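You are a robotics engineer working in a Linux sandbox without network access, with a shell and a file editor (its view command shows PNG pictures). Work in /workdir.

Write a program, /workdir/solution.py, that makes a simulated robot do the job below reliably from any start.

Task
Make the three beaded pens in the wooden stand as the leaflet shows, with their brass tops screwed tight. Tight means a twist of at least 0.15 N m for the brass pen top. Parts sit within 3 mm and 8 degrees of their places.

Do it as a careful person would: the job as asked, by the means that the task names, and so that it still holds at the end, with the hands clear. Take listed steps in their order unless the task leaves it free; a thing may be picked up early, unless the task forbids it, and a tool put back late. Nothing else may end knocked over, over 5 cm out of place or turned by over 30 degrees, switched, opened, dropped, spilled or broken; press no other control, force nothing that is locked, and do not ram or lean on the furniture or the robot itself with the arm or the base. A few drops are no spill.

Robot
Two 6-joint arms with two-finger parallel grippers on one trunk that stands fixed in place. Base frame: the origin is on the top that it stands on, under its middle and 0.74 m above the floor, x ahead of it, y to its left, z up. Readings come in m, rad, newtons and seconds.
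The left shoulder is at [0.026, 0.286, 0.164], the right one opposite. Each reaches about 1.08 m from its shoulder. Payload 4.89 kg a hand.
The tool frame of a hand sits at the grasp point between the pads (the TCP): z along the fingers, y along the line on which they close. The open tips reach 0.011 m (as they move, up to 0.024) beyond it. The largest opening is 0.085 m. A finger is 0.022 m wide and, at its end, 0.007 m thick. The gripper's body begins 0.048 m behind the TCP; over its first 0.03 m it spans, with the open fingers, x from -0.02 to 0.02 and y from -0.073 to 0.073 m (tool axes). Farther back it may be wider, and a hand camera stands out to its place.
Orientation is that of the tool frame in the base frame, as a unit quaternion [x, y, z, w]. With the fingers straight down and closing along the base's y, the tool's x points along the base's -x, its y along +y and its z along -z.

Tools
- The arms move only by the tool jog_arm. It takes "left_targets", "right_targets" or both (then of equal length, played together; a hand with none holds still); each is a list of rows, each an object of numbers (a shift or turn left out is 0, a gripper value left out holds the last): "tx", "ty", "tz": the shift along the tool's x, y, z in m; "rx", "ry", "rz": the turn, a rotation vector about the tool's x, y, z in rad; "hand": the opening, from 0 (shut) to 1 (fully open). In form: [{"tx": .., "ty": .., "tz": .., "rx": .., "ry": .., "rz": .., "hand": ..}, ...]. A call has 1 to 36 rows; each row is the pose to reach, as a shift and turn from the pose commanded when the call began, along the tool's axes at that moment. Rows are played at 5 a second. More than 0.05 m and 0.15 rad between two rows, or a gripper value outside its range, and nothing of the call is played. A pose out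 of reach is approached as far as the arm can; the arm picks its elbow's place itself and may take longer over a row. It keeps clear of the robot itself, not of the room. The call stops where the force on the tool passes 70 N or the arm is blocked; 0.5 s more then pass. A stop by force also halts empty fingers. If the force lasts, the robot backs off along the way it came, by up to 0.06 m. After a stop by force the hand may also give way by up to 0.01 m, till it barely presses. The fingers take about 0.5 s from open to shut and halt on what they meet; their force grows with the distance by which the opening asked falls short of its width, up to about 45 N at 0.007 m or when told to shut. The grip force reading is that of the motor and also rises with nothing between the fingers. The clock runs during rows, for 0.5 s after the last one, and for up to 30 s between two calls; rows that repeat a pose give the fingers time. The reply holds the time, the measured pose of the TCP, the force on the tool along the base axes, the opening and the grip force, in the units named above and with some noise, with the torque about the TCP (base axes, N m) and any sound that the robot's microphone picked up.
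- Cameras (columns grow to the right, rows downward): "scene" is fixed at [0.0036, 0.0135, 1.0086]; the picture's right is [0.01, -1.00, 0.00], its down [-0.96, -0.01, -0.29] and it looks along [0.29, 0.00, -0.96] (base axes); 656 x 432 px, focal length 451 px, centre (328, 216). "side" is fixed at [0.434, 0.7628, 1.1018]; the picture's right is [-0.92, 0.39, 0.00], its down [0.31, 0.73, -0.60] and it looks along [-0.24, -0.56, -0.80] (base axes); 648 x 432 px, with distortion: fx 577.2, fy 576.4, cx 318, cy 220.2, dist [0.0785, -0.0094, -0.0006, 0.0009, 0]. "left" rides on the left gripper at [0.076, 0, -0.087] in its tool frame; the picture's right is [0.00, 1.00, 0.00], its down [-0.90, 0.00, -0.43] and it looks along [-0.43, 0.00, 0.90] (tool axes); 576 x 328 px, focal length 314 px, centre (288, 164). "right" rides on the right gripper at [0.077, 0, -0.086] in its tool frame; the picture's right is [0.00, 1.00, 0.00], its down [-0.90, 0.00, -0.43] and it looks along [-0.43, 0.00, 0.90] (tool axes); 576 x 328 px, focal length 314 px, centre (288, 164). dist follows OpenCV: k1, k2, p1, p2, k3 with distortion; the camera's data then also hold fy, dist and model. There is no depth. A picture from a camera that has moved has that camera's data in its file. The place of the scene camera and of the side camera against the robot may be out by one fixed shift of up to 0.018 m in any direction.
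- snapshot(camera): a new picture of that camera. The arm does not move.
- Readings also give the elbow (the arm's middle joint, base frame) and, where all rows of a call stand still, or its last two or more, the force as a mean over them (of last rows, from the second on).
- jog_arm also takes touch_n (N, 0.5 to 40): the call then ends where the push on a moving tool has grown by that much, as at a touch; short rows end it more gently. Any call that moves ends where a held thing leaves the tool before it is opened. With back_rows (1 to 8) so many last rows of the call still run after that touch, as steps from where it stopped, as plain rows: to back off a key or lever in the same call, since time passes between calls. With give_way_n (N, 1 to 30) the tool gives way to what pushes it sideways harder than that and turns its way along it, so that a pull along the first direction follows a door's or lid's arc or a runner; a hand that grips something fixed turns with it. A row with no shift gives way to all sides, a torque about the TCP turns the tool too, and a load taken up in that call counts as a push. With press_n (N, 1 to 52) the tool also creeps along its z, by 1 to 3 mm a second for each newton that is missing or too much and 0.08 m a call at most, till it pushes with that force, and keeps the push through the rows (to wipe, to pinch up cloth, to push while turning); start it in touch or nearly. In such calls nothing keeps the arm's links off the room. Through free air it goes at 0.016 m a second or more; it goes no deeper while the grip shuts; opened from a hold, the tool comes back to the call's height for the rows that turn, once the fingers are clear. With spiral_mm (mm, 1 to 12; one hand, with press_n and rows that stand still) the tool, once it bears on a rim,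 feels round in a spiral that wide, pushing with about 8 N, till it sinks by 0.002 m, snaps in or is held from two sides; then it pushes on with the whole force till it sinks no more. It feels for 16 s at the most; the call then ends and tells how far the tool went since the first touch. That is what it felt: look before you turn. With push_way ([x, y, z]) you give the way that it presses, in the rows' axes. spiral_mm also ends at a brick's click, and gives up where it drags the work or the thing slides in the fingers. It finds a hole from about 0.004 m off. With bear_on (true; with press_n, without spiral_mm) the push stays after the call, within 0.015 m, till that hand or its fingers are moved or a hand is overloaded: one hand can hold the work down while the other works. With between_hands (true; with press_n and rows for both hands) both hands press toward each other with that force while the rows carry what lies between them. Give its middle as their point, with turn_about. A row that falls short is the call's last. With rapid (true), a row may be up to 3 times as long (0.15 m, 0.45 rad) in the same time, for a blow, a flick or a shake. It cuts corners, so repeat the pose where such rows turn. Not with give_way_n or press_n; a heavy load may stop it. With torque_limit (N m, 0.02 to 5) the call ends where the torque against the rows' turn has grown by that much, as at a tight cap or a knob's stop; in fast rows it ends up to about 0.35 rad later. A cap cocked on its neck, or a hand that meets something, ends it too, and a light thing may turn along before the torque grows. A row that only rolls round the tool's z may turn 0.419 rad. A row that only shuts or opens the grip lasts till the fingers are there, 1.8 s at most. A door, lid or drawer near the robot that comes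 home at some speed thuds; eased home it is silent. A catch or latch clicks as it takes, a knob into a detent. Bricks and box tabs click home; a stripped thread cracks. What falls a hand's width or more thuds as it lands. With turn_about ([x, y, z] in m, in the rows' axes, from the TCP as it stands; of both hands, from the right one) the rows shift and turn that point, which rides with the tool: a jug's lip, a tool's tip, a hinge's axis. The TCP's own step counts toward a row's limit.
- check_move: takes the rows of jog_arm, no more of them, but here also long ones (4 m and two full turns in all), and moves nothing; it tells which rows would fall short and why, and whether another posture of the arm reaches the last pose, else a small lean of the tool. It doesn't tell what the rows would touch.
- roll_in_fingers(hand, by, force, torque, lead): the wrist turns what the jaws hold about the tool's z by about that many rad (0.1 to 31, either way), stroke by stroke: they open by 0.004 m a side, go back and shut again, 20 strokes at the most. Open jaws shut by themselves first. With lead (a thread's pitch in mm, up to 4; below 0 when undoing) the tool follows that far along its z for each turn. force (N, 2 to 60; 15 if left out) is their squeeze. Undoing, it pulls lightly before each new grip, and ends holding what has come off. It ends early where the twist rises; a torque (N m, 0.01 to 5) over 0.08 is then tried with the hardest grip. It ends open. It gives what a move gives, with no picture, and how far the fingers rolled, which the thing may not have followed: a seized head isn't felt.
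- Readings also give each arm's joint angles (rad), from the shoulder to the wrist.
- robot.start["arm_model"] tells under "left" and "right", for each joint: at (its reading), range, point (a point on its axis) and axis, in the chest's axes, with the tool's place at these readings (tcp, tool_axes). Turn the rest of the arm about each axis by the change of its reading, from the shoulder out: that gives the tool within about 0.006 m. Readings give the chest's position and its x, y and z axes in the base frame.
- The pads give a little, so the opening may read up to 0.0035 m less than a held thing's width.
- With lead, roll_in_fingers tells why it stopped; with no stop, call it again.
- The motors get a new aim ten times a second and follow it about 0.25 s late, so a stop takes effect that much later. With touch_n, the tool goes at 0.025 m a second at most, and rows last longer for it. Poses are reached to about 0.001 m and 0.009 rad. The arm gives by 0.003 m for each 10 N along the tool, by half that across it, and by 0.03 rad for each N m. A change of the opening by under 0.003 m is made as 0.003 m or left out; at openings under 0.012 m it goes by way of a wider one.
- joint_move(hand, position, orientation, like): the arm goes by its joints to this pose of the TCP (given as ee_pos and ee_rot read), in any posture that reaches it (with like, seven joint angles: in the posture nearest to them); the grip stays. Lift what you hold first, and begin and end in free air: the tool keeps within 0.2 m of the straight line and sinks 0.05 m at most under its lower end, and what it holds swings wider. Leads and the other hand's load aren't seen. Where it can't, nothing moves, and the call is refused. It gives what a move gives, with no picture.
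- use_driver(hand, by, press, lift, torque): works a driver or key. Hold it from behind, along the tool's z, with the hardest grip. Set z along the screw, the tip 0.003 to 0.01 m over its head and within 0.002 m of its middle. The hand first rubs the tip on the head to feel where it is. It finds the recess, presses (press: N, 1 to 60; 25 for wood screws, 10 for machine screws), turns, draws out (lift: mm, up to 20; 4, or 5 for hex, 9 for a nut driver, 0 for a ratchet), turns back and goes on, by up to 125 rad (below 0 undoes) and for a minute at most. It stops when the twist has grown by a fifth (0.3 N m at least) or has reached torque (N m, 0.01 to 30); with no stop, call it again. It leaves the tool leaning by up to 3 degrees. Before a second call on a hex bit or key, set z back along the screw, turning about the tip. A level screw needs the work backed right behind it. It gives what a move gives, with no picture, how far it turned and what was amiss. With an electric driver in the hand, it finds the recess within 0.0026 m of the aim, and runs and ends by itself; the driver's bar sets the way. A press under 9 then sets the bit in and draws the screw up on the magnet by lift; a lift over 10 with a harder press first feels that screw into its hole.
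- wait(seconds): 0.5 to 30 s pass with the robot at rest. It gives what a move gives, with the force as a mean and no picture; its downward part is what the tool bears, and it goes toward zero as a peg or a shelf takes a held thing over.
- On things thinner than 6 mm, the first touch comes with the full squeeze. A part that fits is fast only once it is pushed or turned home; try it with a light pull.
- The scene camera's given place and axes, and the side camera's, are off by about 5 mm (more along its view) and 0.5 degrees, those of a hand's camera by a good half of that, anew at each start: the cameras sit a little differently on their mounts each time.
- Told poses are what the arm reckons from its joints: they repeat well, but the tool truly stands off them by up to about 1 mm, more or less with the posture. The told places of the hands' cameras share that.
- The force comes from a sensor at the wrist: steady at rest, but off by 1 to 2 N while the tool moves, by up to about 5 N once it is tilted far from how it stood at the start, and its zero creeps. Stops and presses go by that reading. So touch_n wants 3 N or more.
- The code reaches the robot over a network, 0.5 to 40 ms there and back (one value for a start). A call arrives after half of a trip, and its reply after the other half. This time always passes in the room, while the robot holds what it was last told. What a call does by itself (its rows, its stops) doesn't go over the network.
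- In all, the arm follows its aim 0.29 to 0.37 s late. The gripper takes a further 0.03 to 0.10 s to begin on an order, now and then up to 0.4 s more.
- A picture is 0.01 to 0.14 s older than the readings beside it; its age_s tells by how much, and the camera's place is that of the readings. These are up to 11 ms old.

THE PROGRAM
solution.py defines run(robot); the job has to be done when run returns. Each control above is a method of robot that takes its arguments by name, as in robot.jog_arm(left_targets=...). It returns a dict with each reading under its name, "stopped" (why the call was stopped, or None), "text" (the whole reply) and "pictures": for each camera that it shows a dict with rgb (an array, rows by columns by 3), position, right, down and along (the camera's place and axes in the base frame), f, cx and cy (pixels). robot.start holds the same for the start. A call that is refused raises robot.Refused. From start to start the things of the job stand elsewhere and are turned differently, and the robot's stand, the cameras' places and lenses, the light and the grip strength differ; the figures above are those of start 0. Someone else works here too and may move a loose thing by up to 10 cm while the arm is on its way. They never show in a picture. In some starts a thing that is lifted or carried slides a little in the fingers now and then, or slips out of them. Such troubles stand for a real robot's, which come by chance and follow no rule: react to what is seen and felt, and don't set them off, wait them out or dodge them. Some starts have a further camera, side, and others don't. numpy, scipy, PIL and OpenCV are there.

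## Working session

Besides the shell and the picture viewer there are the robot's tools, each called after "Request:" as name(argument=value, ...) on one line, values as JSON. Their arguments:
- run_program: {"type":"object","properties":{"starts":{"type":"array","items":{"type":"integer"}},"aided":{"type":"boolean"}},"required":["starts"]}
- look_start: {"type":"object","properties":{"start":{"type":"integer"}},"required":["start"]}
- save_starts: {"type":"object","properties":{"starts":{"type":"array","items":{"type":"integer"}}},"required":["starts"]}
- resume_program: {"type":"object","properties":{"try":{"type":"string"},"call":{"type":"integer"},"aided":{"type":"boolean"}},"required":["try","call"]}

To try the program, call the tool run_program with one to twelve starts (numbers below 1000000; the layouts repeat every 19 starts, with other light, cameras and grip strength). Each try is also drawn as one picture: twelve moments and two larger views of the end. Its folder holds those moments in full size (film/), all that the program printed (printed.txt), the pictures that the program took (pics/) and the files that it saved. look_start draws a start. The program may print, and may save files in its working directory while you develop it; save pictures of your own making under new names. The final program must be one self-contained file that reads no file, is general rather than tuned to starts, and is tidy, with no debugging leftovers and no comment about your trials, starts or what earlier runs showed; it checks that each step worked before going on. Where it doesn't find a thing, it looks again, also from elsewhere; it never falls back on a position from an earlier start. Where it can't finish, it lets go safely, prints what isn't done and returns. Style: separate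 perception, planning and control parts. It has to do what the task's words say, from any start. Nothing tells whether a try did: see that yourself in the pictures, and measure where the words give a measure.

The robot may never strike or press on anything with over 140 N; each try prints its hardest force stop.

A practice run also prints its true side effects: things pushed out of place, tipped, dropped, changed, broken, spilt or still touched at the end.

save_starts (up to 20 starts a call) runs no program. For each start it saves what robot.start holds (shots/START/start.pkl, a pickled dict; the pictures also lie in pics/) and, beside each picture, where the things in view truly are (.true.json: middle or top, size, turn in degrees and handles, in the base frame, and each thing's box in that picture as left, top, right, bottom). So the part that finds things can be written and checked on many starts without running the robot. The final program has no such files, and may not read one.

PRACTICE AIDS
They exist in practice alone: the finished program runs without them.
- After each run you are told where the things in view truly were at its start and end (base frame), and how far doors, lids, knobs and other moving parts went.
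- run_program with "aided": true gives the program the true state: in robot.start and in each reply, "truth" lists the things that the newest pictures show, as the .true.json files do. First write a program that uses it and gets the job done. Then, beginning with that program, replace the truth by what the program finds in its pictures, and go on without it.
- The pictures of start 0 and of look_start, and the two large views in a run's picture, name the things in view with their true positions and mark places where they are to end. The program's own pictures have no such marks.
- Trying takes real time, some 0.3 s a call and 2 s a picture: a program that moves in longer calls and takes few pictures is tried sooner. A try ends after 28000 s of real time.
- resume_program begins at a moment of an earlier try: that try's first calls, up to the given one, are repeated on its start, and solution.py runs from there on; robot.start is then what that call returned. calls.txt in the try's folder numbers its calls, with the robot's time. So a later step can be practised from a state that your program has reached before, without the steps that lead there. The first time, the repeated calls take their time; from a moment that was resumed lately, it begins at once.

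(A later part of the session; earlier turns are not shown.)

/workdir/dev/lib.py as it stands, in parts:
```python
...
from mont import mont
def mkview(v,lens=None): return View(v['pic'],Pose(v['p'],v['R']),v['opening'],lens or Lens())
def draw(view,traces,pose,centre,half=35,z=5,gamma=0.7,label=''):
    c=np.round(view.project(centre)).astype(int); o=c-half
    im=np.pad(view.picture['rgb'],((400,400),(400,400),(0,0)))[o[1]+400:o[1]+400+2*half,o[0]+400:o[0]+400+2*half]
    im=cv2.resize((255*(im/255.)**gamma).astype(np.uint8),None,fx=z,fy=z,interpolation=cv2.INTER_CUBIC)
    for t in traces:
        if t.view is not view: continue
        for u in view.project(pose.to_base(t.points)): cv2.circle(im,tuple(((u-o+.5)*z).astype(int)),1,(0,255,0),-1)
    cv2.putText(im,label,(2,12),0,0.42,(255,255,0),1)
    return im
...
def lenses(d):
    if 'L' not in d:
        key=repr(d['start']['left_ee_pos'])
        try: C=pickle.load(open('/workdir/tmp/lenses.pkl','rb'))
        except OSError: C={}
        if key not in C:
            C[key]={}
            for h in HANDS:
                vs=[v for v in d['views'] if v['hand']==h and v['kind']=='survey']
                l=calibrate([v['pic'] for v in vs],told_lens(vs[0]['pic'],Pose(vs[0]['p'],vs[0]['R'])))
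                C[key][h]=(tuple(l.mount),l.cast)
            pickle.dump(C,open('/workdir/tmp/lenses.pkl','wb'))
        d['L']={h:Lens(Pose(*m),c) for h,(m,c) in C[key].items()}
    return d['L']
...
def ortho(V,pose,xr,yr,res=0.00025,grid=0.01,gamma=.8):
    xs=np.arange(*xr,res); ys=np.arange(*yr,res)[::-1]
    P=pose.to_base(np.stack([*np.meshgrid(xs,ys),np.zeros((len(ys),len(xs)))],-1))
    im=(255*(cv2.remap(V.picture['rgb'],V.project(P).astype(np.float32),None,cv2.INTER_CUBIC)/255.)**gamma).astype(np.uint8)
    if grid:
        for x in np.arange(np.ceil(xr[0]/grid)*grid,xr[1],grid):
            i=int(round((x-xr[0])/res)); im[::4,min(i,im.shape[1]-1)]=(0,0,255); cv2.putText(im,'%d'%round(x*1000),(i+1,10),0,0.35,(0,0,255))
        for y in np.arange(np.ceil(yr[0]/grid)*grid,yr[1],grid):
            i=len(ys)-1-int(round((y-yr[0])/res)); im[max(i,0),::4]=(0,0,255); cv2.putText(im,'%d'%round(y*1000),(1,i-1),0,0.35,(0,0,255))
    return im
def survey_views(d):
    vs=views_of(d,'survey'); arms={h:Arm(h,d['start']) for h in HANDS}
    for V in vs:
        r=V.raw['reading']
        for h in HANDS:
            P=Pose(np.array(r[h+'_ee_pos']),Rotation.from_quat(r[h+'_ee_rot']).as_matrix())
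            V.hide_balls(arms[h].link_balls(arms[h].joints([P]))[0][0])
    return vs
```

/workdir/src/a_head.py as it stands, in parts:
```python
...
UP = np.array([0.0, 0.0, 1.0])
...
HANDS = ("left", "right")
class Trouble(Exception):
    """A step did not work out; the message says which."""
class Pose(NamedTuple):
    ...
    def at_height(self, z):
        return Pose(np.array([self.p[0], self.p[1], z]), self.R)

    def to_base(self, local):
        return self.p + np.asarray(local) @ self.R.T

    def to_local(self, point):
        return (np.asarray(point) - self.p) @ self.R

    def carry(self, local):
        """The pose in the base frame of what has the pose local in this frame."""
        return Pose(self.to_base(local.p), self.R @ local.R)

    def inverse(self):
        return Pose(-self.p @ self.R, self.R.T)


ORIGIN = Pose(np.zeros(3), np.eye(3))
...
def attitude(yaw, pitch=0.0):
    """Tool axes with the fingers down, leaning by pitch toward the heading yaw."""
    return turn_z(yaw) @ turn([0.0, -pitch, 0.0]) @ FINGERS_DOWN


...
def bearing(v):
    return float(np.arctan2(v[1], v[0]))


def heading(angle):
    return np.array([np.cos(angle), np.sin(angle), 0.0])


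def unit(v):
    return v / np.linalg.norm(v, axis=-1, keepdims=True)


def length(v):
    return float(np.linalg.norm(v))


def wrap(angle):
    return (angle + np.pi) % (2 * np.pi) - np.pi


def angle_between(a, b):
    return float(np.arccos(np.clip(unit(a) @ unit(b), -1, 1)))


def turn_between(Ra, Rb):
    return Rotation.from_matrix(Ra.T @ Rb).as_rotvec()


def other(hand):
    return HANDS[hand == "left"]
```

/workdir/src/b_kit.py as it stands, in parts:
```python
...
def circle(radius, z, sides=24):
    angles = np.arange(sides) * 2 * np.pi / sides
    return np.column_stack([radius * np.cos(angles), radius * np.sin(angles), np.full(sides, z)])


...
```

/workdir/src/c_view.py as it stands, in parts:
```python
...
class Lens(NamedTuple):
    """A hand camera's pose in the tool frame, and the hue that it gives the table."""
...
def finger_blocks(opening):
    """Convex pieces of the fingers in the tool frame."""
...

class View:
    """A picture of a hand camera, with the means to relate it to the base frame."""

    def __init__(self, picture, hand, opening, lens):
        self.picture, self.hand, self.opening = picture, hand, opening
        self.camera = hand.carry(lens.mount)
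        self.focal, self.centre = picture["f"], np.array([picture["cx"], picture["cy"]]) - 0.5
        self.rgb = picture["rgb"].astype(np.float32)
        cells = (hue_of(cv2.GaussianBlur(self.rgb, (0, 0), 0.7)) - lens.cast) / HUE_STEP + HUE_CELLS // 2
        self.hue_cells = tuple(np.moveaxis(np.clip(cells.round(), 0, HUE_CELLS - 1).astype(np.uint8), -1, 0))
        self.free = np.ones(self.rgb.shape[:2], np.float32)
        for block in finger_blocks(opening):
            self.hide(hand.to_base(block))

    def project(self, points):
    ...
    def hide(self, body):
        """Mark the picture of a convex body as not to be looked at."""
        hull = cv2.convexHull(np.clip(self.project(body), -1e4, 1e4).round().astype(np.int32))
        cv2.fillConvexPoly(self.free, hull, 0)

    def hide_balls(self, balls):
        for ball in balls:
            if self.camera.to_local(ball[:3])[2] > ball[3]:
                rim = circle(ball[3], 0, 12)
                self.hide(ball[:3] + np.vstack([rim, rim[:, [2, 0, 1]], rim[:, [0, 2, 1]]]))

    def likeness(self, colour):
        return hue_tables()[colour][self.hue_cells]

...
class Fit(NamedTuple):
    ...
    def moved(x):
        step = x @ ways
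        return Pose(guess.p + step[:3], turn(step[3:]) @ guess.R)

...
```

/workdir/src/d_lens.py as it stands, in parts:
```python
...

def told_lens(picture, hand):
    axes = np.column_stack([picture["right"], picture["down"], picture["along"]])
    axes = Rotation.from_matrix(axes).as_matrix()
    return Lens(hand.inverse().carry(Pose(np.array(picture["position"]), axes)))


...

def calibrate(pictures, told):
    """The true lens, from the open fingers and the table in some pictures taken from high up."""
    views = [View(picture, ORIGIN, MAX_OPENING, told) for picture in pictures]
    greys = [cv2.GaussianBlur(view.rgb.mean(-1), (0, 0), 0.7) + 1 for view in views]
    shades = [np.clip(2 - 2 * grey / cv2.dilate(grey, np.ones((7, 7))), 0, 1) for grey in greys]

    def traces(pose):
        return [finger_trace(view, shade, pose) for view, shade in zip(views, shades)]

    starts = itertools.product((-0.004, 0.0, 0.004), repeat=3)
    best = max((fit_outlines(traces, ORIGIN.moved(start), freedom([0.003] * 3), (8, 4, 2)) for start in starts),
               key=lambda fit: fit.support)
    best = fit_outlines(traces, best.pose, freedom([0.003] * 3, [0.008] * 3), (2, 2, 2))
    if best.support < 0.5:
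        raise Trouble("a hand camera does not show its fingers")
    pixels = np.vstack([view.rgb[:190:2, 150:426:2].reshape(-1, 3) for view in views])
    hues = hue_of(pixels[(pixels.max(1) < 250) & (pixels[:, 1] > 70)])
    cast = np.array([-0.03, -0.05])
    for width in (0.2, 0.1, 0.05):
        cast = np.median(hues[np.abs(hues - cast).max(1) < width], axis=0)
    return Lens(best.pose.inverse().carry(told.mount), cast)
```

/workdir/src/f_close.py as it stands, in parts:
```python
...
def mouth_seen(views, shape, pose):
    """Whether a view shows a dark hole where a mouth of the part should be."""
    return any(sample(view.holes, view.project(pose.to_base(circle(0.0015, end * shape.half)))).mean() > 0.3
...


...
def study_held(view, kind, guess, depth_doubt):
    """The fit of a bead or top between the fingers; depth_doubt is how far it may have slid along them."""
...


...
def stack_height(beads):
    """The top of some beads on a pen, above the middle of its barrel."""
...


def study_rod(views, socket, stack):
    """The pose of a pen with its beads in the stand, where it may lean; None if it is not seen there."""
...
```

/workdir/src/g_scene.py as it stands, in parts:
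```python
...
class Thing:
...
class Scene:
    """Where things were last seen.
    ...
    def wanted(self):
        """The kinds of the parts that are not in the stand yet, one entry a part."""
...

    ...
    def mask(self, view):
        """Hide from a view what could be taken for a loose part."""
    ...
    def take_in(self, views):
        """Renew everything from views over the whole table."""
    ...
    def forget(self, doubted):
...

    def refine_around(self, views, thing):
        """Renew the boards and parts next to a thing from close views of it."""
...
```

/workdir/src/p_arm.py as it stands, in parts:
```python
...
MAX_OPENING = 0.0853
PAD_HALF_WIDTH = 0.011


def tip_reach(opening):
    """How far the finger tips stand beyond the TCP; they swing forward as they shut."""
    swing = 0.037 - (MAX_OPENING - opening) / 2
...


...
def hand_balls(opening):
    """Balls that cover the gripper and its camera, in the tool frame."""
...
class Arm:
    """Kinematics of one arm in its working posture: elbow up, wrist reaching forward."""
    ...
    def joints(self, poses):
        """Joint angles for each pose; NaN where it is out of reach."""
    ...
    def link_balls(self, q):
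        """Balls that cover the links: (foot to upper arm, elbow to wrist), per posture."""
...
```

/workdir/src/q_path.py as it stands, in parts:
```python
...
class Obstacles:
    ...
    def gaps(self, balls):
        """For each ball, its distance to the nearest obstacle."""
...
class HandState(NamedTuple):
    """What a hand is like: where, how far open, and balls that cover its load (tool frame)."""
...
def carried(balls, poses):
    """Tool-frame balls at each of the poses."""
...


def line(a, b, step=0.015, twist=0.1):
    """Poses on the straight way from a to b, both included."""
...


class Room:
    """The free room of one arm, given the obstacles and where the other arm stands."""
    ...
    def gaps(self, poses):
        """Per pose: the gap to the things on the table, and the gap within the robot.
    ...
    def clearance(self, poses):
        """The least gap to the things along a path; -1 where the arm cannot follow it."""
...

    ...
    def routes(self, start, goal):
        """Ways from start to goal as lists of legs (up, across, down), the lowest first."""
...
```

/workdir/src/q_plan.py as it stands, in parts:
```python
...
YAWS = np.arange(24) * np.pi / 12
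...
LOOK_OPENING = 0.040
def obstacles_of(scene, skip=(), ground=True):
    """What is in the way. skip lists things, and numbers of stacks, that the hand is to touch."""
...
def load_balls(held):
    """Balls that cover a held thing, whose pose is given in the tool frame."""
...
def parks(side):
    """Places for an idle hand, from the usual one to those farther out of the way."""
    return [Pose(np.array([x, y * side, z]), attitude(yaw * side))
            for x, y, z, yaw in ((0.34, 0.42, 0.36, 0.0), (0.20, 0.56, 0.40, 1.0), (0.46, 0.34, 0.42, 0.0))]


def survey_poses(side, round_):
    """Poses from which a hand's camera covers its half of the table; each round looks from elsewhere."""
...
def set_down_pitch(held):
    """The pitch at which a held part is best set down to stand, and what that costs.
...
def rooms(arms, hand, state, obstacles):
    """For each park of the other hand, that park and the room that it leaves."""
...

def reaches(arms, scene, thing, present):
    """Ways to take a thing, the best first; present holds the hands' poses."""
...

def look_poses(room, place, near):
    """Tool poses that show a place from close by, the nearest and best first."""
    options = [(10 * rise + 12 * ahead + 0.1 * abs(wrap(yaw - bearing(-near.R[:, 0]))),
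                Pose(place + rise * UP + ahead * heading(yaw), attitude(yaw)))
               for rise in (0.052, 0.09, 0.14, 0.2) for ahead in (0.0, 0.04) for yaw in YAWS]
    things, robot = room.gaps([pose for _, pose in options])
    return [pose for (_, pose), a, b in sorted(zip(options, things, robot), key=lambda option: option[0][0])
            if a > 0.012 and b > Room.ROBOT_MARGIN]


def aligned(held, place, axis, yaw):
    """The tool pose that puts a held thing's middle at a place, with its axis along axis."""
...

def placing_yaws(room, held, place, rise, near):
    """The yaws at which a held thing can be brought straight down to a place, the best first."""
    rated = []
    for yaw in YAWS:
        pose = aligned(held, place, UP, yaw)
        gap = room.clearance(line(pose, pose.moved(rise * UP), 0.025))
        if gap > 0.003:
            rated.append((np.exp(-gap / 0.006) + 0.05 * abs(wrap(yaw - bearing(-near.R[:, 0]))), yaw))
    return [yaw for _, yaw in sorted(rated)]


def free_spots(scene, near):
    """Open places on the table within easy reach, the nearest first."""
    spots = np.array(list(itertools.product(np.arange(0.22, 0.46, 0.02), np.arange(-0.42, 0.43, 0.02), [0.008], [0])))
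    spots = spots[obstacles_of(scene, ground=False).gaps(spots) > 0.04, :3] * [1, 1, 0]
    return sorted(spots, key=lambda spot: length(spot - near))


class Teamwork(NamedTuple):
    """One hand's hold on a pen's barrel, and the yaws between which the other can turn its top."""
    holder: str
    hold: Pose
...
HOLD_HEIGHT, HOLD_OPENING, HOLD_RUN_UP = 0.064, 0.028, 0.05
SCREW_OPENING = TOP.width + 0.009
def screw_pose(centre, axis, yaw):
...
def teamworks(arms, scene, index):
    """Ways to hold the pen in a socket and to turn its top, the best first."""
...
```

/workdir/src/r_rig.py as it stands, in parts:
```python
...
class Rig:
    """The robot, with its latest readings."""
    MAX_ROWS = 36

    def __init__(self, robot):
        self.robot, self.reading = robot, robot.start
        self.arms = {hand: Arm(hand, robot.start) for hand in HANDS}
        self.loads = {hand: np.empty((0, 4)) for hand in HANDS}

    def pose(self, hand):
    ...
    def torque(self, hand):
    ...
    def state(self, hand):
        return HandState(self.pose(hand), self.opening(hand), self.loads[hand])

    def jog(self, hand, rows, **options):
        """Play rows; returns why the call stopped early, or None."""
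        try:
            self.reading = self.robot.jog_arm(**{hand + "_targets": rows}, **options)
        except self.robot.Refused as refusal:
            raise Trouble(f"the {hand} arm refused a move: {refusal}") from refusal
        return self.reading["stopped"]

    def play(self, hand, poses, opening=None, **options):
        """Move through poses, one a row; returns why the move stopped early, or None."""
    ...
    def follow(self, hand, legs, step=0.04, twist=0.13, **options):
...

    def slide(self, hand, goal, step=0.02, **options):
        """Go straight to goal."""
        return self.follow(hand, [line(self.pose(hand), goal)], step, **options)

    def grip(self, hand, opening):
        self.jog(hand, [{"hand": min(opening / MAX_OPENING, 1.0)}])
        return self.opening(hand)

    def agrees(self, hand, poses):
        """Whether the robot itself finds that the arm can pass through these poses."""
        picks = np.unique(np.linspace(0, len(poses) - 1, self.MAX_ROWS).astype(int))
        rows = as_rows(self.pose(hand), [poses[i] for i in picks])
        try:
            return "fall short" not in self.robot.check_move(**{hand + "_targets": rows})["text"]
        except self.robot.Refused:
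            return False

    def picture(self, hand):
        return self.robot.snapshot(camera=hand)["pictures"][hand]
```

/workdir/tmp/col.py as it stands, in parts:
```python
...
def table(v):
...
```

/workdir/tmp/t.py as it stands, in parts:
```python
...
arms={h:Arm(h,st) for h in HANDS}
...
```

```bash
cd /workdir && python3 - <<'E'
def sub(f,a,b,n=1):
    s=open(f).read(); assert s.count(a)>=1,(f,a); open(f,'w').write(s.replace(a,b) if n==0 else s.replace(a,b,n))
sub('src/q_plan.py','''            for x, y, z, yaw in ((0.34, 0.42, 0.36, 0.0), (0.20, 0.56, 0.40, 1.0), (0.46, 0.34, 0.42, 0.0))]''',
'''            for x, y, z, yaw in ((0.34, 0.42, 0.36, 0.0), (0.20, 0.56, 0.40, 1.0),
                                 (0.46, 0.34, 0.42, 0.0), (0.42, 0.18, 0.52, 0.0))]''')
sub('src/q_plan.py','''def look_poses(room, place, near):
    """Tool poses that show a place from close by, the nearest and best first."""
    options = [(10 * rise + 12 * ahead + 0.1 * abs(wrap(yaw - bearing(-near.R[:, 0]))),
                Pose(place + rise * UP + ahead * heading(yaw), attitude(yaw)))
               for rise in (0.052, 0.09, 0.14, 0.2) for ahead in (0.0, 0.04) for yaw in YAWS]
    things, robot = room.gaps([pose for _, pose in options])
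    return [pose for (_, pose), a, b in sorted(zip(options, things, robot), key=lambda option: option[0][0])
            if a > 0.012 and b > Room.ROBOT_MARGIN]
''','''def look_poses(room, place, near, taken=()):
    """Tool poses that show a place from close by and from another side than the tool poses taken, the best first."""
    def side_of(pose):
        return unit((pose.to_base(CAMERA_PLACE) - place)[:2])

    poses = [Pose(place + rise * UP + ahead * heading(yaw), attitude(yaw))
             for rise in (0.052, 0.09, 0.14, 0.2) for ahead in (0.0, 0.04) for yaw in YAWS]
    things, robot = room.gaps(poses)
    rolls = room.arm.joints([near, *poses])[:, 5]
    rated = []
    for k in np.flatnonzero((things > 0.012) & (robot > Room.ROBOT_MARGIN)):
        apart = min((angle_between(side_of(poses[k]), side_of(pose)) for pose in taken), default=np.pi)
        away = poses[k].p - place
        rated.append((10 * away[2] + 12 * length(away[:2]) + 0.1 * abs(rolls[k + 1] - rolls[0])
                      + 3 * max(1 - apart, 0), k))
    return [poses[k] for _, k in sorted(rated)]
''')
sub('src/p_arm.py','PAD_HALF_WIDTH = 0.011\n','PAD_HALF_WIDTH = 0.011\nCAMERA_PLACE = np.array([0.076, 0.0, -0.087])\n')
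sub('src/q_plan.py','''def placing_yaws(room, held, place, rise, near):
    """The yaws at which a held thing can be brought straight down to a place, the best first."""
    rated = []
    for yaw in YAWS:
        pose = aligned(held, place, UP, yaw)
        gap = room.clearance(line(pose, pose.moved(rise * UP), 0.025))
        if gap > 0.003:
            rated.append((np.exp(-gap / 0.006) + 0.05 * abs(wrap(yaw - bearing(-near.R[:, 0]))), yaw))
    return [yaw for _, yaw in sorted(rated)]
''','''def placing_yaws(room, held, place, rise, near):
    """The yaws at which a held thing can be brought straight down to a place, the best first."""
    poses = [aligned(held, place + height * UP, UP, yaw) for yaw in YAWS for height in np.linspace(0, rise, 4)]
    things, robot = (gap.reshape(-1, 4).min(1) for gap in room.gaps(poses))
    rolls = room.arm.joints([near, *poses[::4]])[:, 5]
    costs = np.exp(-things / 0.006) + 0.05 * np.abs(rolls[1:] - rolls[0])
    return [YAWS[k] for k in np.argsort(costs) if things[k] > 0.003 and robot[k] > Room.ROBOT_MARGIN]


def set_down_poses(room, held, spot):
    """Tool poses that set a held bead or top on a spot of the table."""
    pitch, _ = set_down_pitch(held)
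    R = attitude(0, pitch)
    pad = np.array([[x, 0, tip_reach(held.kind.shape.width)] for x in (-PAD_HALF_WIDTH, PAD_HALF_WIDTH)])
    height = -(np.vstack([pad, held.pose.to_base(held.kind.shape.points)]) @ R.T)[:, 2].min()
    poses = [Pose(spot - attitude(yaw, pitch) @ held.pose.p, attitude(yaw, pitch)).at_height(height) for yaw in YAWS]
    things, robot = (gap.reshape(2, -1).min(0) for gap in room.gaps(
        [pose.moved(rise * UP) for rise in (0.012, 0.05) for pose in poses]))
    return [poses[k] for k in np.argsort(-np.minimum(robot, 0.05) - things)
            if things[k] > 0.008 and robot[k] > Room.ROBOT_MARGIN]
''')
# rig
sub('src/r_rig.py','''    """The robot, with its latest readings."""''','''    """The robot, with its latest readings and what each hand holds (posed in the tool frame)."""''')
sub('src/r_rig.py','''        self.loads = {hand: np.empty((0, 4)) for hand in HANDS}
''','''        self.held = dict.fromkeys(HANDS)
''')
sub('src/r_rig.py','''        return HandState(self.pose(hand), self.opening(hand), self.loads[hand])
''','''        return HandState(self.pose(hand), self.opening(hand), load_balls(self.held[hand]))

    def feels(self, hand, kind):
        """Whether the fingers have halted as they would on a part of this kind."""
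        return kind.shape.width - 0.004 < self.opening(hand) < 2 * kind.shape.radius + 0.003
''')
sub('src/r_rig.py','''        return self.reading["stopped"]

''','''        for holder, held in self.held.items():
            if held and self.opening(holder) < 0.004:
                self.held[holder] = None
                raise Trouble(f"the {held.kind.name} slipped out of the {holder} hand")
        return self.reading["stopped"]

''')
sub('src/r_rig.py','''    def slide(self, hand, goal, step=0.02, **options):
        """Go straight to goal."""
        return self.follow(hand, [line(self.pose(hand), goal)], step, **options)

    def grip(self, hand, opening):
        self.jog(hand, [{"hand": min(opening / MAX_OPENING, 1.0)}])
        return self.opening(hand)
''','''    def slide(self, hand, goal, step=0.02, **options):
        """Go straight to goal through free air."""
        if stopped := self.follow(hand, [line(self.pose(hand), goal)], step, **options):
            raise Trouble(f"the {hand} hand was stopped: {stopped}")

    def settle(self, hand, goal):
        """Go straight to goal, and take out what the arm falls short by."""
        self.slide(hand, goal)
        now = self.pose(hand)
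        if length(goal.p - now.p) > 0.0002 or length(turn_between(now.R, goal.R)) > 0.004:
            self.play(hand, [goal, goal])

    def feel_along(self, hand, way, stretches, force=5.0):
        """Move along a way through stretches (to how far, step a row) till a touch; returns how far it went."""
        start, marks = self.pose(hand), [0.0]
        for end, step in stretches:
            if end > marks[-1]:
                marks += list(np.linspace(marks[-1], end, int((end - marks[-1]) / step) + 2)[1:])
        self.play(hand, [start.moved(mark * way) for mark in marks[1:] + marks[-1:]], touch_n=force)
        return float((self.pose(hand).p - start.p) @ way)

    def grip(self, hand, opening):
        self.jog(hand, [{"hand": min(opening / MAX_OPENING, 1.0)}])

    def let_go(self, hand, opening):
        self.held[hand] = None
        self.grip(hand, opening)
''')
sub('src/r_rig.py','''    def picture(self, hand):
        return self.robot.snapshot(camera=hand)["pictures"][hand]
''','''    def shoot(self, hand):
        """A picture from a hand's camera, with where the hand and the rest of the robot were."""
        mate = other(hand)
        own, _ = self.arms[hand].link_balls(self.arms[hand].joints([self.pose(hand)]))
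        others = self.arms[mate].link_balls(self.arms[mate].joints([self.pose(mate)]))
        balls = np.concatenate([own, *others, carried(hand_balls(self.opening(mate)), [self.pose(mate)])], 1)[0]
        return Shot(self.robot.snapshot(camera=hand)["pictures"][hand], self.pose(hand), self.opening(hand), balls)
''')
# view
sub('src/c_view.py','''class View:
    """A picture of a hand camera, with the means to relate it to the base frame."""

    def __init__(self, picture, hand, opening, lens):
        self.picture, self.hand, self.opening = picture, hand, opening
        self.camera = hand.carry(lens.mount)
''','''class Shot(NamedTuple):
    """A picture of a hand camera, that hand's pose and opening, and balls that cover the arms."""
    picture: dict
    hand: Pose
    opening: float
    arms: np.ndarray = np.empty((0, 4))


class View:
    """A shot, with the means to relate it to the base frame."""

    def __init__(self, shot, lens):
        picture, self.hand, self.opening, arms = shot
        self.camera = self.hand.carry(lens.mount)
''')
sub('src/c_view.py','''        for block in finger_blocks(opening):
            self.hide(hand.to_base(block))
''','''        for block in finger_blocks(self.opening):
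            self.hide(self.hand.to_base(block))
        for ball in arms[self.camera.to_local(arms[:, :3])[:, 2] > arms[:, 3]]:
            rim = circle(ball[3], 0, 12)
            self.hide(ball[:3] + np.vstack([rim, rim[:, [2, 0, 1]], rim[:, [0, 2, 1]]]))
''')
s=open('src/c_view.py').read()
a=s.index('    def hide_balls'); b=s.index('    def likeness')
open('src/c_view.py','w').write(s[:a]+s[b:])
sub('src/d_lens.py','''def told_lens(picture, hand):
    axes = np.column_stack([picture["right"], picture["down"], picture["along"]])
    axes = Rotation.from_matrix(axes).as_matrix()
    return Lens(hand.inverse().carry(Pose(np.array(picture["position"]), axes)))
''','''def told_lens(shot):
    axes = np.column_stack([shot.picture[name] for name in ("right", "down", "along")])
    camera = Pose(np.array(shot.picture["position"]), Rotation.from_matrix(axes).as_matrix())
    return Lens(shot.hand.inverse().carry(camera))
''')
sub('src/d_lens.py','''def calibrate(pictures, told):
    """The true lens, from the open fingers and the table in some pictures taken from high up."""
    views = [View(picture, ORIGIN, MAX_OPENING, told) for picture in pictures]
''','''def calibrate(shots):
    """The true lens, from the open fingers and the table in some shots taken from high up."""
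    told = told_lens(shots[0])
    views = [View(Shot(shot.picture, ORIGIN, MAX_OPENING), told) for shot in shots]
''')
sub('dev/lib.py',"def mkview(v,lens=None): return View(v['pic'],Pose(v['p'],v['R']),v['opening'],lens or Lens())",
"def mkview(v,lens=None,balls=np.empty((0,4))): return View(Shot(v['pic'],Pose(v['p'],v['R']),v['opening'],balls),lens)")
sub('dev/lib.py',"view.picture['rgb']","view.rgb.astype(np.uint8)")
sub('dev/lib.py',"V.picture['rgb']","V.rgb.astype(np.uint8)")
sub('dev/lib.py',"l=calibrate([v['pic'] for v in vs],told_lens(vs[0]['pic'],Pose(vs[0]['p'],vs[0]['R'])))","l=calibrate([Shot(v['pic'],Pose(v['p'],v['R']),v['opening']) for v in vs])")
s=open('dev/lib.py').read(); a=s.index('def survey_views')
open('dev/lib.py','w').write(s[:a]+'''def survey_views(d):
    vs=[]; arms={h:Arm(h,d['start']) for h in HANDS}
    for v in d['views']:
        if v['kind']!='survey': continue
        r=v['reading']
        B=np.vstack([arms[h].link_balls(arms[h].joints([Pose(np.array(r[h+'_ee_pos']),Rotation.from_quat(r[h+'_ee_rot']).as_matrix())]))[0][0] for h in HANDS])
        V=mkview(v,lenses(d)[v['hand']],B); V.raw=v; vs.append(V)
    return vs
''')
E
cat > src/s_crew.py <<'E'
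# =============================================================================
# Control: moving among the things, and looking at them
# =============================================================================

class Crew:
    """Both arms with their cameras, and the scene that these keep up to date."""
    SAFE_HEIGHT = 0.36

    def __init__(self, robot):
        self.rig, self.scene = Rig(robot), Scene()
        self.lenses, self.rounds = {}, itertools.count()

    def room(self, hand, opening=None, skip=()):
        state = self.rig.state(hand)
        return Room(self.rig.arms, hand, state._replace(opening=opening or state.opening),
                    self.rig.state(other(hand)), obstacles_of(self.scene, skip))

    def go(self, hand, goals, opening=None, skip=()):
        """Go by a clear way to the first of the goals that has one, and return that goal."""
        narrower = opening if opening and opening < self.rig.opening(hand) - 0.003 else None
        room, start = self.room(hand, narrower, skip), self.rig.pose(hand)
        for goal in itertools.islice(goals, 12):
            for legs in itertools.islice(room.routes(start, goal), 2):
                if not self.rig.agrees(hand, [pose for leg in legs for pose in leg]):
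                    continue
                if stopped := self.rig.follow(hand, legs, opening=narrower):
                    raise Trouble(f"the {hand} arm was stopped on its way: {stopped}")
                if opening and opening > self.rig.opening(hand) + 0.003:
                    self.rig.grip(hand, opening)
                return goal
        raise Trouble(f"the {hand} arm has no clear way")

    def park(self, hand, place=None):
        place = place or parks(self.rig.arms[hand].side)[0]
        if length(self.rig.pose(hand).p - place.p) > 0.01:
            self.go(hand, [place], None if self.rig.held[hand] else LOOK_OPENING)

    def make_room(self, hand, plan, opening, skip=()):
        """Park the other hand where plan(room) finds options for this one, and return these."""
        state, mate = self.rig.state(hand)._replace(opening=opening), self.rig.pose(other(hand))
        choices = rooms(self.rig.arms, hand, state, obstacles_of(self.scene, skip))
        for place, room in sorted(choices[:3], key=lambda choice: length(choice[0].p - mate.p) > 0.01) + choices[3:]:
            if options := plan(room):
                self.park(other(hand), place)
                return options
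        raise Trouble(f"the {hand} arm has no room to work")

    def look(self, hand):
        return View(self.rig.shoot(hand), self.lenses[hand])

    def look_at(self, hand, place, taken=(), skip=()):
        """A close view of a place, from another side than that of the tool poses taken."""
        opening = None if self.rig.held[hand] else LOOK_OPENING
        room = self.room(hand, opening, skip)
        self.go(hand, look_poses(room, place, self.rig.pose(hand), taken), opening, skip)
        return self.look(hand)

    def rise(self):
        """Lift both hands straight up, above all that stands on the table."""
        for hand in HANDS:
            pose = self.rig.pose(hand)
            if pose.p[2] < self.SAFE_HEIGHT - 0.005:
                self.rig.slide(hand, pose.at_height(self.SAFE_HEIGHT), 0.03)

    def survey(self):
        """Look over the whole table with both empty hands, each time from elsewhere."""
        round_, views = next(self.rounds), []
        for hand in sorted(HANDS, key=lambda hand: -abs(self.rig.pose(hand).p[1])):
            self.park(other(hand))
            shots = []
            for station in survey_poses(self.rig.arms[hand].side, round_):
                if self.room(hand, MAX_OPENING).clearance([station]) > Room.TRAVEL_MARGIN:
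                    self.go(hand, [station], MAX_OPENING)
                    shots.append(self.rig.shoot(hand))
            if hand not in self.lenses:
                self.lenses[hand] = calibrate(shots)
            views += [View(shot, self.lenses[hand]) for shot in shots]
        self.scene.take_in(views)

    def looker_for(self, thing):
        """The hand that sees a thing best; the other one is parked."""
        def cost(hand):
            state = HandState(ORIGIN, LOOK_OPENING)
            room = rooms(self.rig.arms, hand, state, obstacles_of(self.scene))[0][1]
            poses = look_poses(room, thing.pose.p, self.rig.pose(hand))
            return -min(len(poses), 48) / 48 - self.rig.arms[hand].side * thing.pose.p[1]

        ways = reaches(self.rig.arms, self.scene, thing, {hand: self.rig.pose(hand) for hand in HANDS})
        hand = ways[0].hand if ways else min(HANDS, key=cost)
        self.make_room(hand, lambda room: look_poses(room, thing.pose.p, self.rig.pose(hand))[8:], LOOK_OPENING)
        return hand

    def inspect(self, thing):
        """Look at a loose thing from several sides and renew its pose; False if it is not there."""
        hand, kind, views = self.looker_for(thing), thing.kind, []
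        study = study_pen if kind.shape is BARREL else study_part
        while len(views) < 4:
            views.append(self.look_at(hand, thing.pose.p, [view.hand for view in views]))
            self.scene.mask(views[-1])
            if len(views) == 1:
                places = [place for _, place in self.scene.spot(views, kind) if length(place - thing.pose.p) < 0.015]
                thing.pose = Pose(places[0], thing.pose.R) if places else thing.pose
                continue
            fit = study(views, kind, thing.pose.p)
            if fit.support < 0.3:
                return False
            if fit.support > 0.55 and (kind.shape is not ROUND or mouth_seen(views, ROUND, fit.pose)):
                thing.pose = fit.pose
                self.scene.refine_around(views, thing)
                self.scene.settle(thing)
                return True
        return False

    def find(self, kind):
        """A loose part of a kind, seen from close by."""
        for thing in [thing for thing in self.scene.loose if thing.kind == kind][:4]:
            if self.inspect(thing):
                return thing
            self.scene.forget(lambda other_thing: other_thing is thing)
        raise Trouble(f"the {kind.name} was not found")


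E
cat > src/t_job.py <<'E'
# =============================================================================
# Control: the steps of the job
# =============================================================================

SHUT = 0.0
THREAD_PITCH = 0.00065
TOP_RESTS_BY, TOP_SEATS_BY = 0.002, 0.006
TIGHT_TWIST = 0.19


class Job:
    TRIES = 6

    def __init__(self, robot):
        self.crew = Crew(robot)
        self.rig, self.scene = self.crew.rig, self.crew.scene
        self.tight = set()

    # --- taking ---------------------------------------------------------------

    def take(self, thing):
        """Pick up a thing that has been inspected; returns the hand that holds it."""
        ways = reaches(self.rig.arms, self.scene, thing, {hand: self.rig.pose(hand) for hand in HANDS})
        if not ways:
            raise Trouble(f"no hand can take the {thing.kind.name}")
        hand, park, grasp = ways[0]
        self.crew.park(other(hand), park)
        self.crew.go(hand, [grasp.pose.moved(grasp.back)], max(grasp.opening, LOOK_OPENING), [thing])
        shift = shift_of(self.crew.look(hand), thing)
        if shift is None:
            raise Trouble(f"the {thing.kind.name} is no longer where it was")
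        thing.pose, goal = thing.pose.moved(shift), grasp.pose.moved(shift)
        self.rig.grip(hand, grasp.opening)
        self.rig.settle(hand, goal.moved(grasp.back))
        far, down = length(grasp.back), -unit(grasp.back)
        went = self.rig.feel_along(hand, down, [(far - 0.018, 0.005), (far, 0.003)])
        if went > far - 0.0015:
            self.rig.grip(hand, SHUT)
        if went <= far - 0.0015 or not self.rig.feels(hand, thing.kind):
            self.rig.grip(hand, grasp.opening)
            self.rig.slide(hand, goal.moved(grasp.back))
            raise Trouble(f"the fingers missed the {thing.kind.name}")
        self.rig.held[hand] = as_gripped(thing, self.rig.pose(hand))
        self.scene.forget(lambda loose: loose is thing)
        self.rig.slide(hand, goal.moved(grasp.back), 0.012)
        return hand

    def set_down(self, hand):
        """Put the bead or top that a hand holds on the open table, as nearly upright as can be."""
        held = self.rig.held[hand]
        opening = held.kind.shape.width + 0.012

        def plan(room):
            spots = free_spots(self.scene, self.rig.pose(hand).p * [1, 0.7, 0])
            return next(filter(None, (set_down_poses(room, held, spot) for spot in spots[:120:4])), None)

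        above = self.crew.go(hand, [pose.moved(0.03 * UP) for pose in self.crew.make_room(hand, plan, opening)])
        self.rig.feel_along(hand, -UP, [(0.024, 0.005), (0.032, 0.001)], 4.0)
        place = self.rig.pose(hand).to_base(held.pose.p) * [1, 1, 0] + held.kind.shape.half * UP
        self.rig.let_go(hand, opening)
        self.rig.slide(hand, above.moved(0.015 * UP), 0.01)
        self.scene.loose.insert(0, Thing(held.kind, Pose(place, np.eye(3))))

    def fetch(self, kind):
        """Get a part into a hand, upright; returns that hand."""
        for _ in range(4):
            thing = self.crew.find(kind)
            hand = self.take(thing)
            if thing.upright:
                return hand
            self.set_down(hand)
        raise Trouble(f"the {kind.name} could not be set upright")

    # --- fitting --------------------------------------------------------------

    def aim(self, hand, index, mouth, seat):
        """Bring a held part over a socket or rod, looking from two sides.

        mouth and seat are the heights of the part's middle where it begins to go in and where it
        ends. Returns the two views and the yaw at which the hand can go down.
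        """
        held, spot = self.rig.held[hand], self.scene.socket(index) * [1, 1, 0]
        opening, hover = held.kind.shape.width + 0.008, mouth + 0.022

        def plan(room):
            return placing_yaws(room, held, spot + seat * UP, hover - seat, self.rig.pose(hand))

        yaws = self.crew.make_room(hand, plan, opening, [index])
        goals = [aligned(held, spot + hover * UP, UP, yaw) for yaw in yaws]
        target = spot + (mouth - held.kind.shape.half) * UP
        views = [self.crew.look_at(hand, target, goals[:1])]
        goal = self.crew.go(hand, goals)
        views.append(self.crew.look(hand))
        fit = study_held(views, held)
        if fit.support < 0.3:
            raise Trouble(f"the {held.kind.name} does not sit in the fingers as it should")
        held.pose = fit.pose
        for view in views:
            view.hide(view.hand.carry(held.pose).to_base(1.05 * held.kind.shape.points))
        self.scene.confirm_stand(views)
        return views, yaws[[pose is goal for pose in goals].index(True)]

    def lower(self, hand, mouth, axis, yaw, depth, enough):
        """Lower a held part along axis from where its middle is at mouth, by depth at most.

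        Where it meets something before it has gone in by enough, it is lifted and tried a little
        aside. The hand stays where the part went in.
        """
        held, run_up = self.rig.held[hand], 0.003
        for aside in ((0, 0), (1, 0), (-1, 0), (0, 1), (0, -1), (2, 0), (-2, 0)):
            start = aligned(held, mouth + run_up * axis, axis, yaw)
            self.rig.settle(hand, start.moved(start.R @ [*aside, 0] * [0.0012, 0.0012, 0]))
            stretches = [(run_up + min(0.004, depth), 0.0012), (run_up + depth - 0.004, 0.005),
                         (run_up + depth + 0.0015, 0.0012)]
            went = self.rig.feel_along(hand, -axis, stretches, 4.0) - run_up
            if went > enough:
                return went
            self.rig.slide(hand, self.rig.pose(hand).moved((went + run_up) * axis))
        raise Trouble(f"the {held.kind.name} would not go in")

    def withdraw(self, hand, axis, rise):
        """Let go of a part that has been fitted, and lift the hand off it."""
        self.rig.let_go(hand, self.rig.opening(hand) + 0.009)
        self.rig.slide(hand, self.rig.pose(hand).moved(rise * axis), 0.015)

    def fit_pen(self, hand, index):
        ring = SOCKETS[index, 2] - PEN_POINT
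        _, yaw = self.aim(hand, index, ring, SEATED_PEN_HEIGHT)
        depth = ring - SEATED_PEN_HEIGHT
        self.lower(hand, self.scene.socket(index) - PEN_POINT * UP, UP, yaw, depth, depth - 0.012)
        self.withdraw(hand, UP, 0.085)

    def fit_on_rod(self, hand, index):
        shape, stack = self.rig.held[hand].kind.shape, self.scene.stacks[index]
        depth = TOP_RESTS_BY if shape is TOP else PEN_END - stack_height(stack[1:])
        mouth = SEATED_PEN_HEIGHT + PEN_END + shape.half
        views, yaw = self.aim(hand, index, mouth, mouth - depth)
        rod = study_rod(views, self.scene.socket(index), stack)
        if rod is None:
            raise Trouble(f"the {stack[0].name} is not in the stand as it should be")
        axis = rod.R[:, 2]
        went = self.lower(hand, rod.to_base((PEN_END + shape.half) * UP), axis, yaw, depth, min(depth / 2, 0.008))
        self.withdraw(hand, axis, went + 0.04)

    def add(self, index, kind):
        """Put the next part into or onto the stand, and see that it is there."""
        hand = next((hand for hand in HANDS if self.rig.held[hand]), None) or self.fetch(kind)
        (self.fit_pen if kind.shape is BARREL else self.fit_on_rod)(hand, index)
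        self.scene.stacks[index].append(kind)
        if not self.sees_last(hand, index):
            self.scene.stacks[index].pop()
            raise Trouble(f"the {kind.name} did not stay in its place")
        self.scene.forget(lambda thing: thing.kind not in self.scene.wanted())

    def sees_last(self, hand, index):
        """Whether the last part of a stack shows in its place, from here or else from other sides."""
        socket, stack, views = self.scene.socket(index), self.scene.stacks[index], [self.crew.look(hand)]
        while not last_in_place(views[-2:], socket, stack):
            if len(views) == 3:
                return False
            place = socket * [1, 1, 0] + (SEATED_PEN_HEIGHT + PEN_END) * UP
            views.append(self.crew.look_at(hand, place, [view.hand for view in views]))
        return True

    # --- tightening -----------------------------------------------------------

    def hold_barrel(self, index, teamwork):
        """Grip a pen below its beads, so that it cannot spin."""
        hand, hold = teamwork.holder, teamwork.hold
        back = -HOLD_RUN_UP * hold.R[:, 2]
        self.crew.park(other(hand))
        self.crew.go(hand, [hold.moved(back)], HOLD_OPENING)
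        kind, aim = self.scene.stacks[index][0], self.scene.socket(index) * [1, 1, 0] + HOLD_HEIGHT * UP
        aside = barrel_aside(self.crew.look(hand), kind, aim)
        if aside is None:
            raise Trouble(f"the {kind.name} is no longer where it was")
        self.rig.settle(hand, hold.moved(back + aside))
        if self.rig.feel_along(hand, hold.R[:, 2], [(HOLD_RUN_UP, 0.004)]) < HOLD_RUN_UP - 0.002:
            raise Trouble(f"the {hand} hand met something on its way to the {kind.name}")
        self.rig.grip(hand, SHUT)
        if not self.rig.feels(hand, kind):
            raise Trouble(f"the fingers missed the {kind.name}")

    def locate_top(self, hand, index):
        """The pose of the top on a pen, with z along the pen."""
        socket, stack = self.scene.socket(index), self.scene.stacks[index]
        place = socket * [1, 1, 0] + (SEATED_PEN_HEIGHT + PEN_END) * UP
        views = []
        while len(views) < 4:
            views.append(self.crew.look_at(hand, place, [view.hand for view in views]))
            if len(views) > 1 and (top := study_top(views[-3:], socket, stack)):
                return top
        raise Trouble(f"the top of the {stack[0].name} was not seen")

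    def stroke(self, hand, angle, step, limit):
        """Shut the fingers on a top and turn it by an angle at most; returns the angle and the twist at its end."""
        start, before = self.rig.pose(hand), self.rig.torque(hand)
        self.rig.grip(hand, SHUT)
        if not self.rig.feels(hand, BRASS_TOP):
            raise Trouble("the fingers missed the brass top")
        roll = self.rig.roll(hand)
        marks = np.linspace(0, angle, min(int(angle / step) + 2, Rig.MAX_ROWS))[1:]
        sink = 0.0002 + THREAD_PITCH * angle / (2 * np.pi)
        stopped = self.rig.jog(hand, [{"tz": sink}] + [{"tz": sink, "rz": float(mark)} for mark in marks], torque_limit=limit)
        return abs(self.rig.roll(hand) - roll), float((before - self.rig.torque(hand)) @ start.R[:, 2]), stopped

    def screw(self, hand, top, yaws):
        """Turn a top, stroke by stroke, till it is tight."""
        axis, span = top.R[:, 2], yaws[0] - yaws[1]
        centre, turned, snug = top.p, 0.0, False
        self.crew.go(hand, [screw_pose(centre + 0.04 * axis, axis, yaws[0])], SCREW_OPENING)
        self.rig.settle(hand, screw_pose(centre + 0.04 * axis, axis, yaws[0]))
        if self.rig.feel_along(hand, -axis, [(0.04, 0.004)]) < 0.038:
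            raise Trouble("the fingers met the brass top from above")
        while turned < 60:
            angle, twist, stopped = self.stroke(hand, min(span, 1.6), 0.05, TIGHT_TWIST) if snug else self.stroke(hand, span, 0.4, 0.07)
            turned += angle
            self.rig.grip(hand, SCREW_OPENING)
            if snug and stopped:
                return
            snug = snug or bool(stopped)
            centre = centre - THREAD_PITCH * angle / (2 * np.pi) * axis
            marks = np.linspace(0, -angle, int(angle / 0.4) + 2)[1:]
            self.rig.jog(hand, [{"rz": float(mark)} for mark in marks])
            self.rig.settle(hand, screw_pose(centre, axis, yaws[0]))
        raise Trouble("the brass top does not get tight")

    def tighten(self, index):
        options = teamworks(self.rig.arms, self.scene, index)
        if not options:
            raise Trouble(f"the hands cannot both reach the {RECIPE[index][0].name}")
        holder, turner = options[0].holder, other(options[0].holder)
        self.hold_barrel(index, options[0])
        top = self.locate_top(turner, index)
        self.screw(turner, top, options[0].yaws)
        self.tight.add(index)
        self.rig.slide(turner, self.rig.pose(turner).moved(0.05 * top.R[:, 2]), 0.015)
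        self.crew.park(turner)
        self.rig.grip(holder, HOLD_OPENING)
        pose = self.rig.pose(holder)
        self.rig.slide(holder, pose.moved(-HOLD_RUN_UP * pose.R[:, 2]), 0.012)

    # --- the whole ------------------------------------------------------------

    def work(self):
        self.crew.rise()
        self.crew.survey()
        for layer in range(5):
            for index, (first, beads) in enumerate(RECIPE):
                self.add(index, (first, *beads, BRASS_TOP)[layer])
        for index in range(len(RECIPE)):
            self.tighten(index)
        for hand in HANDS:
            self.crew.park(hand)


def run(robot):
    Job(robot).work()
E
```

```text
(no output)
```

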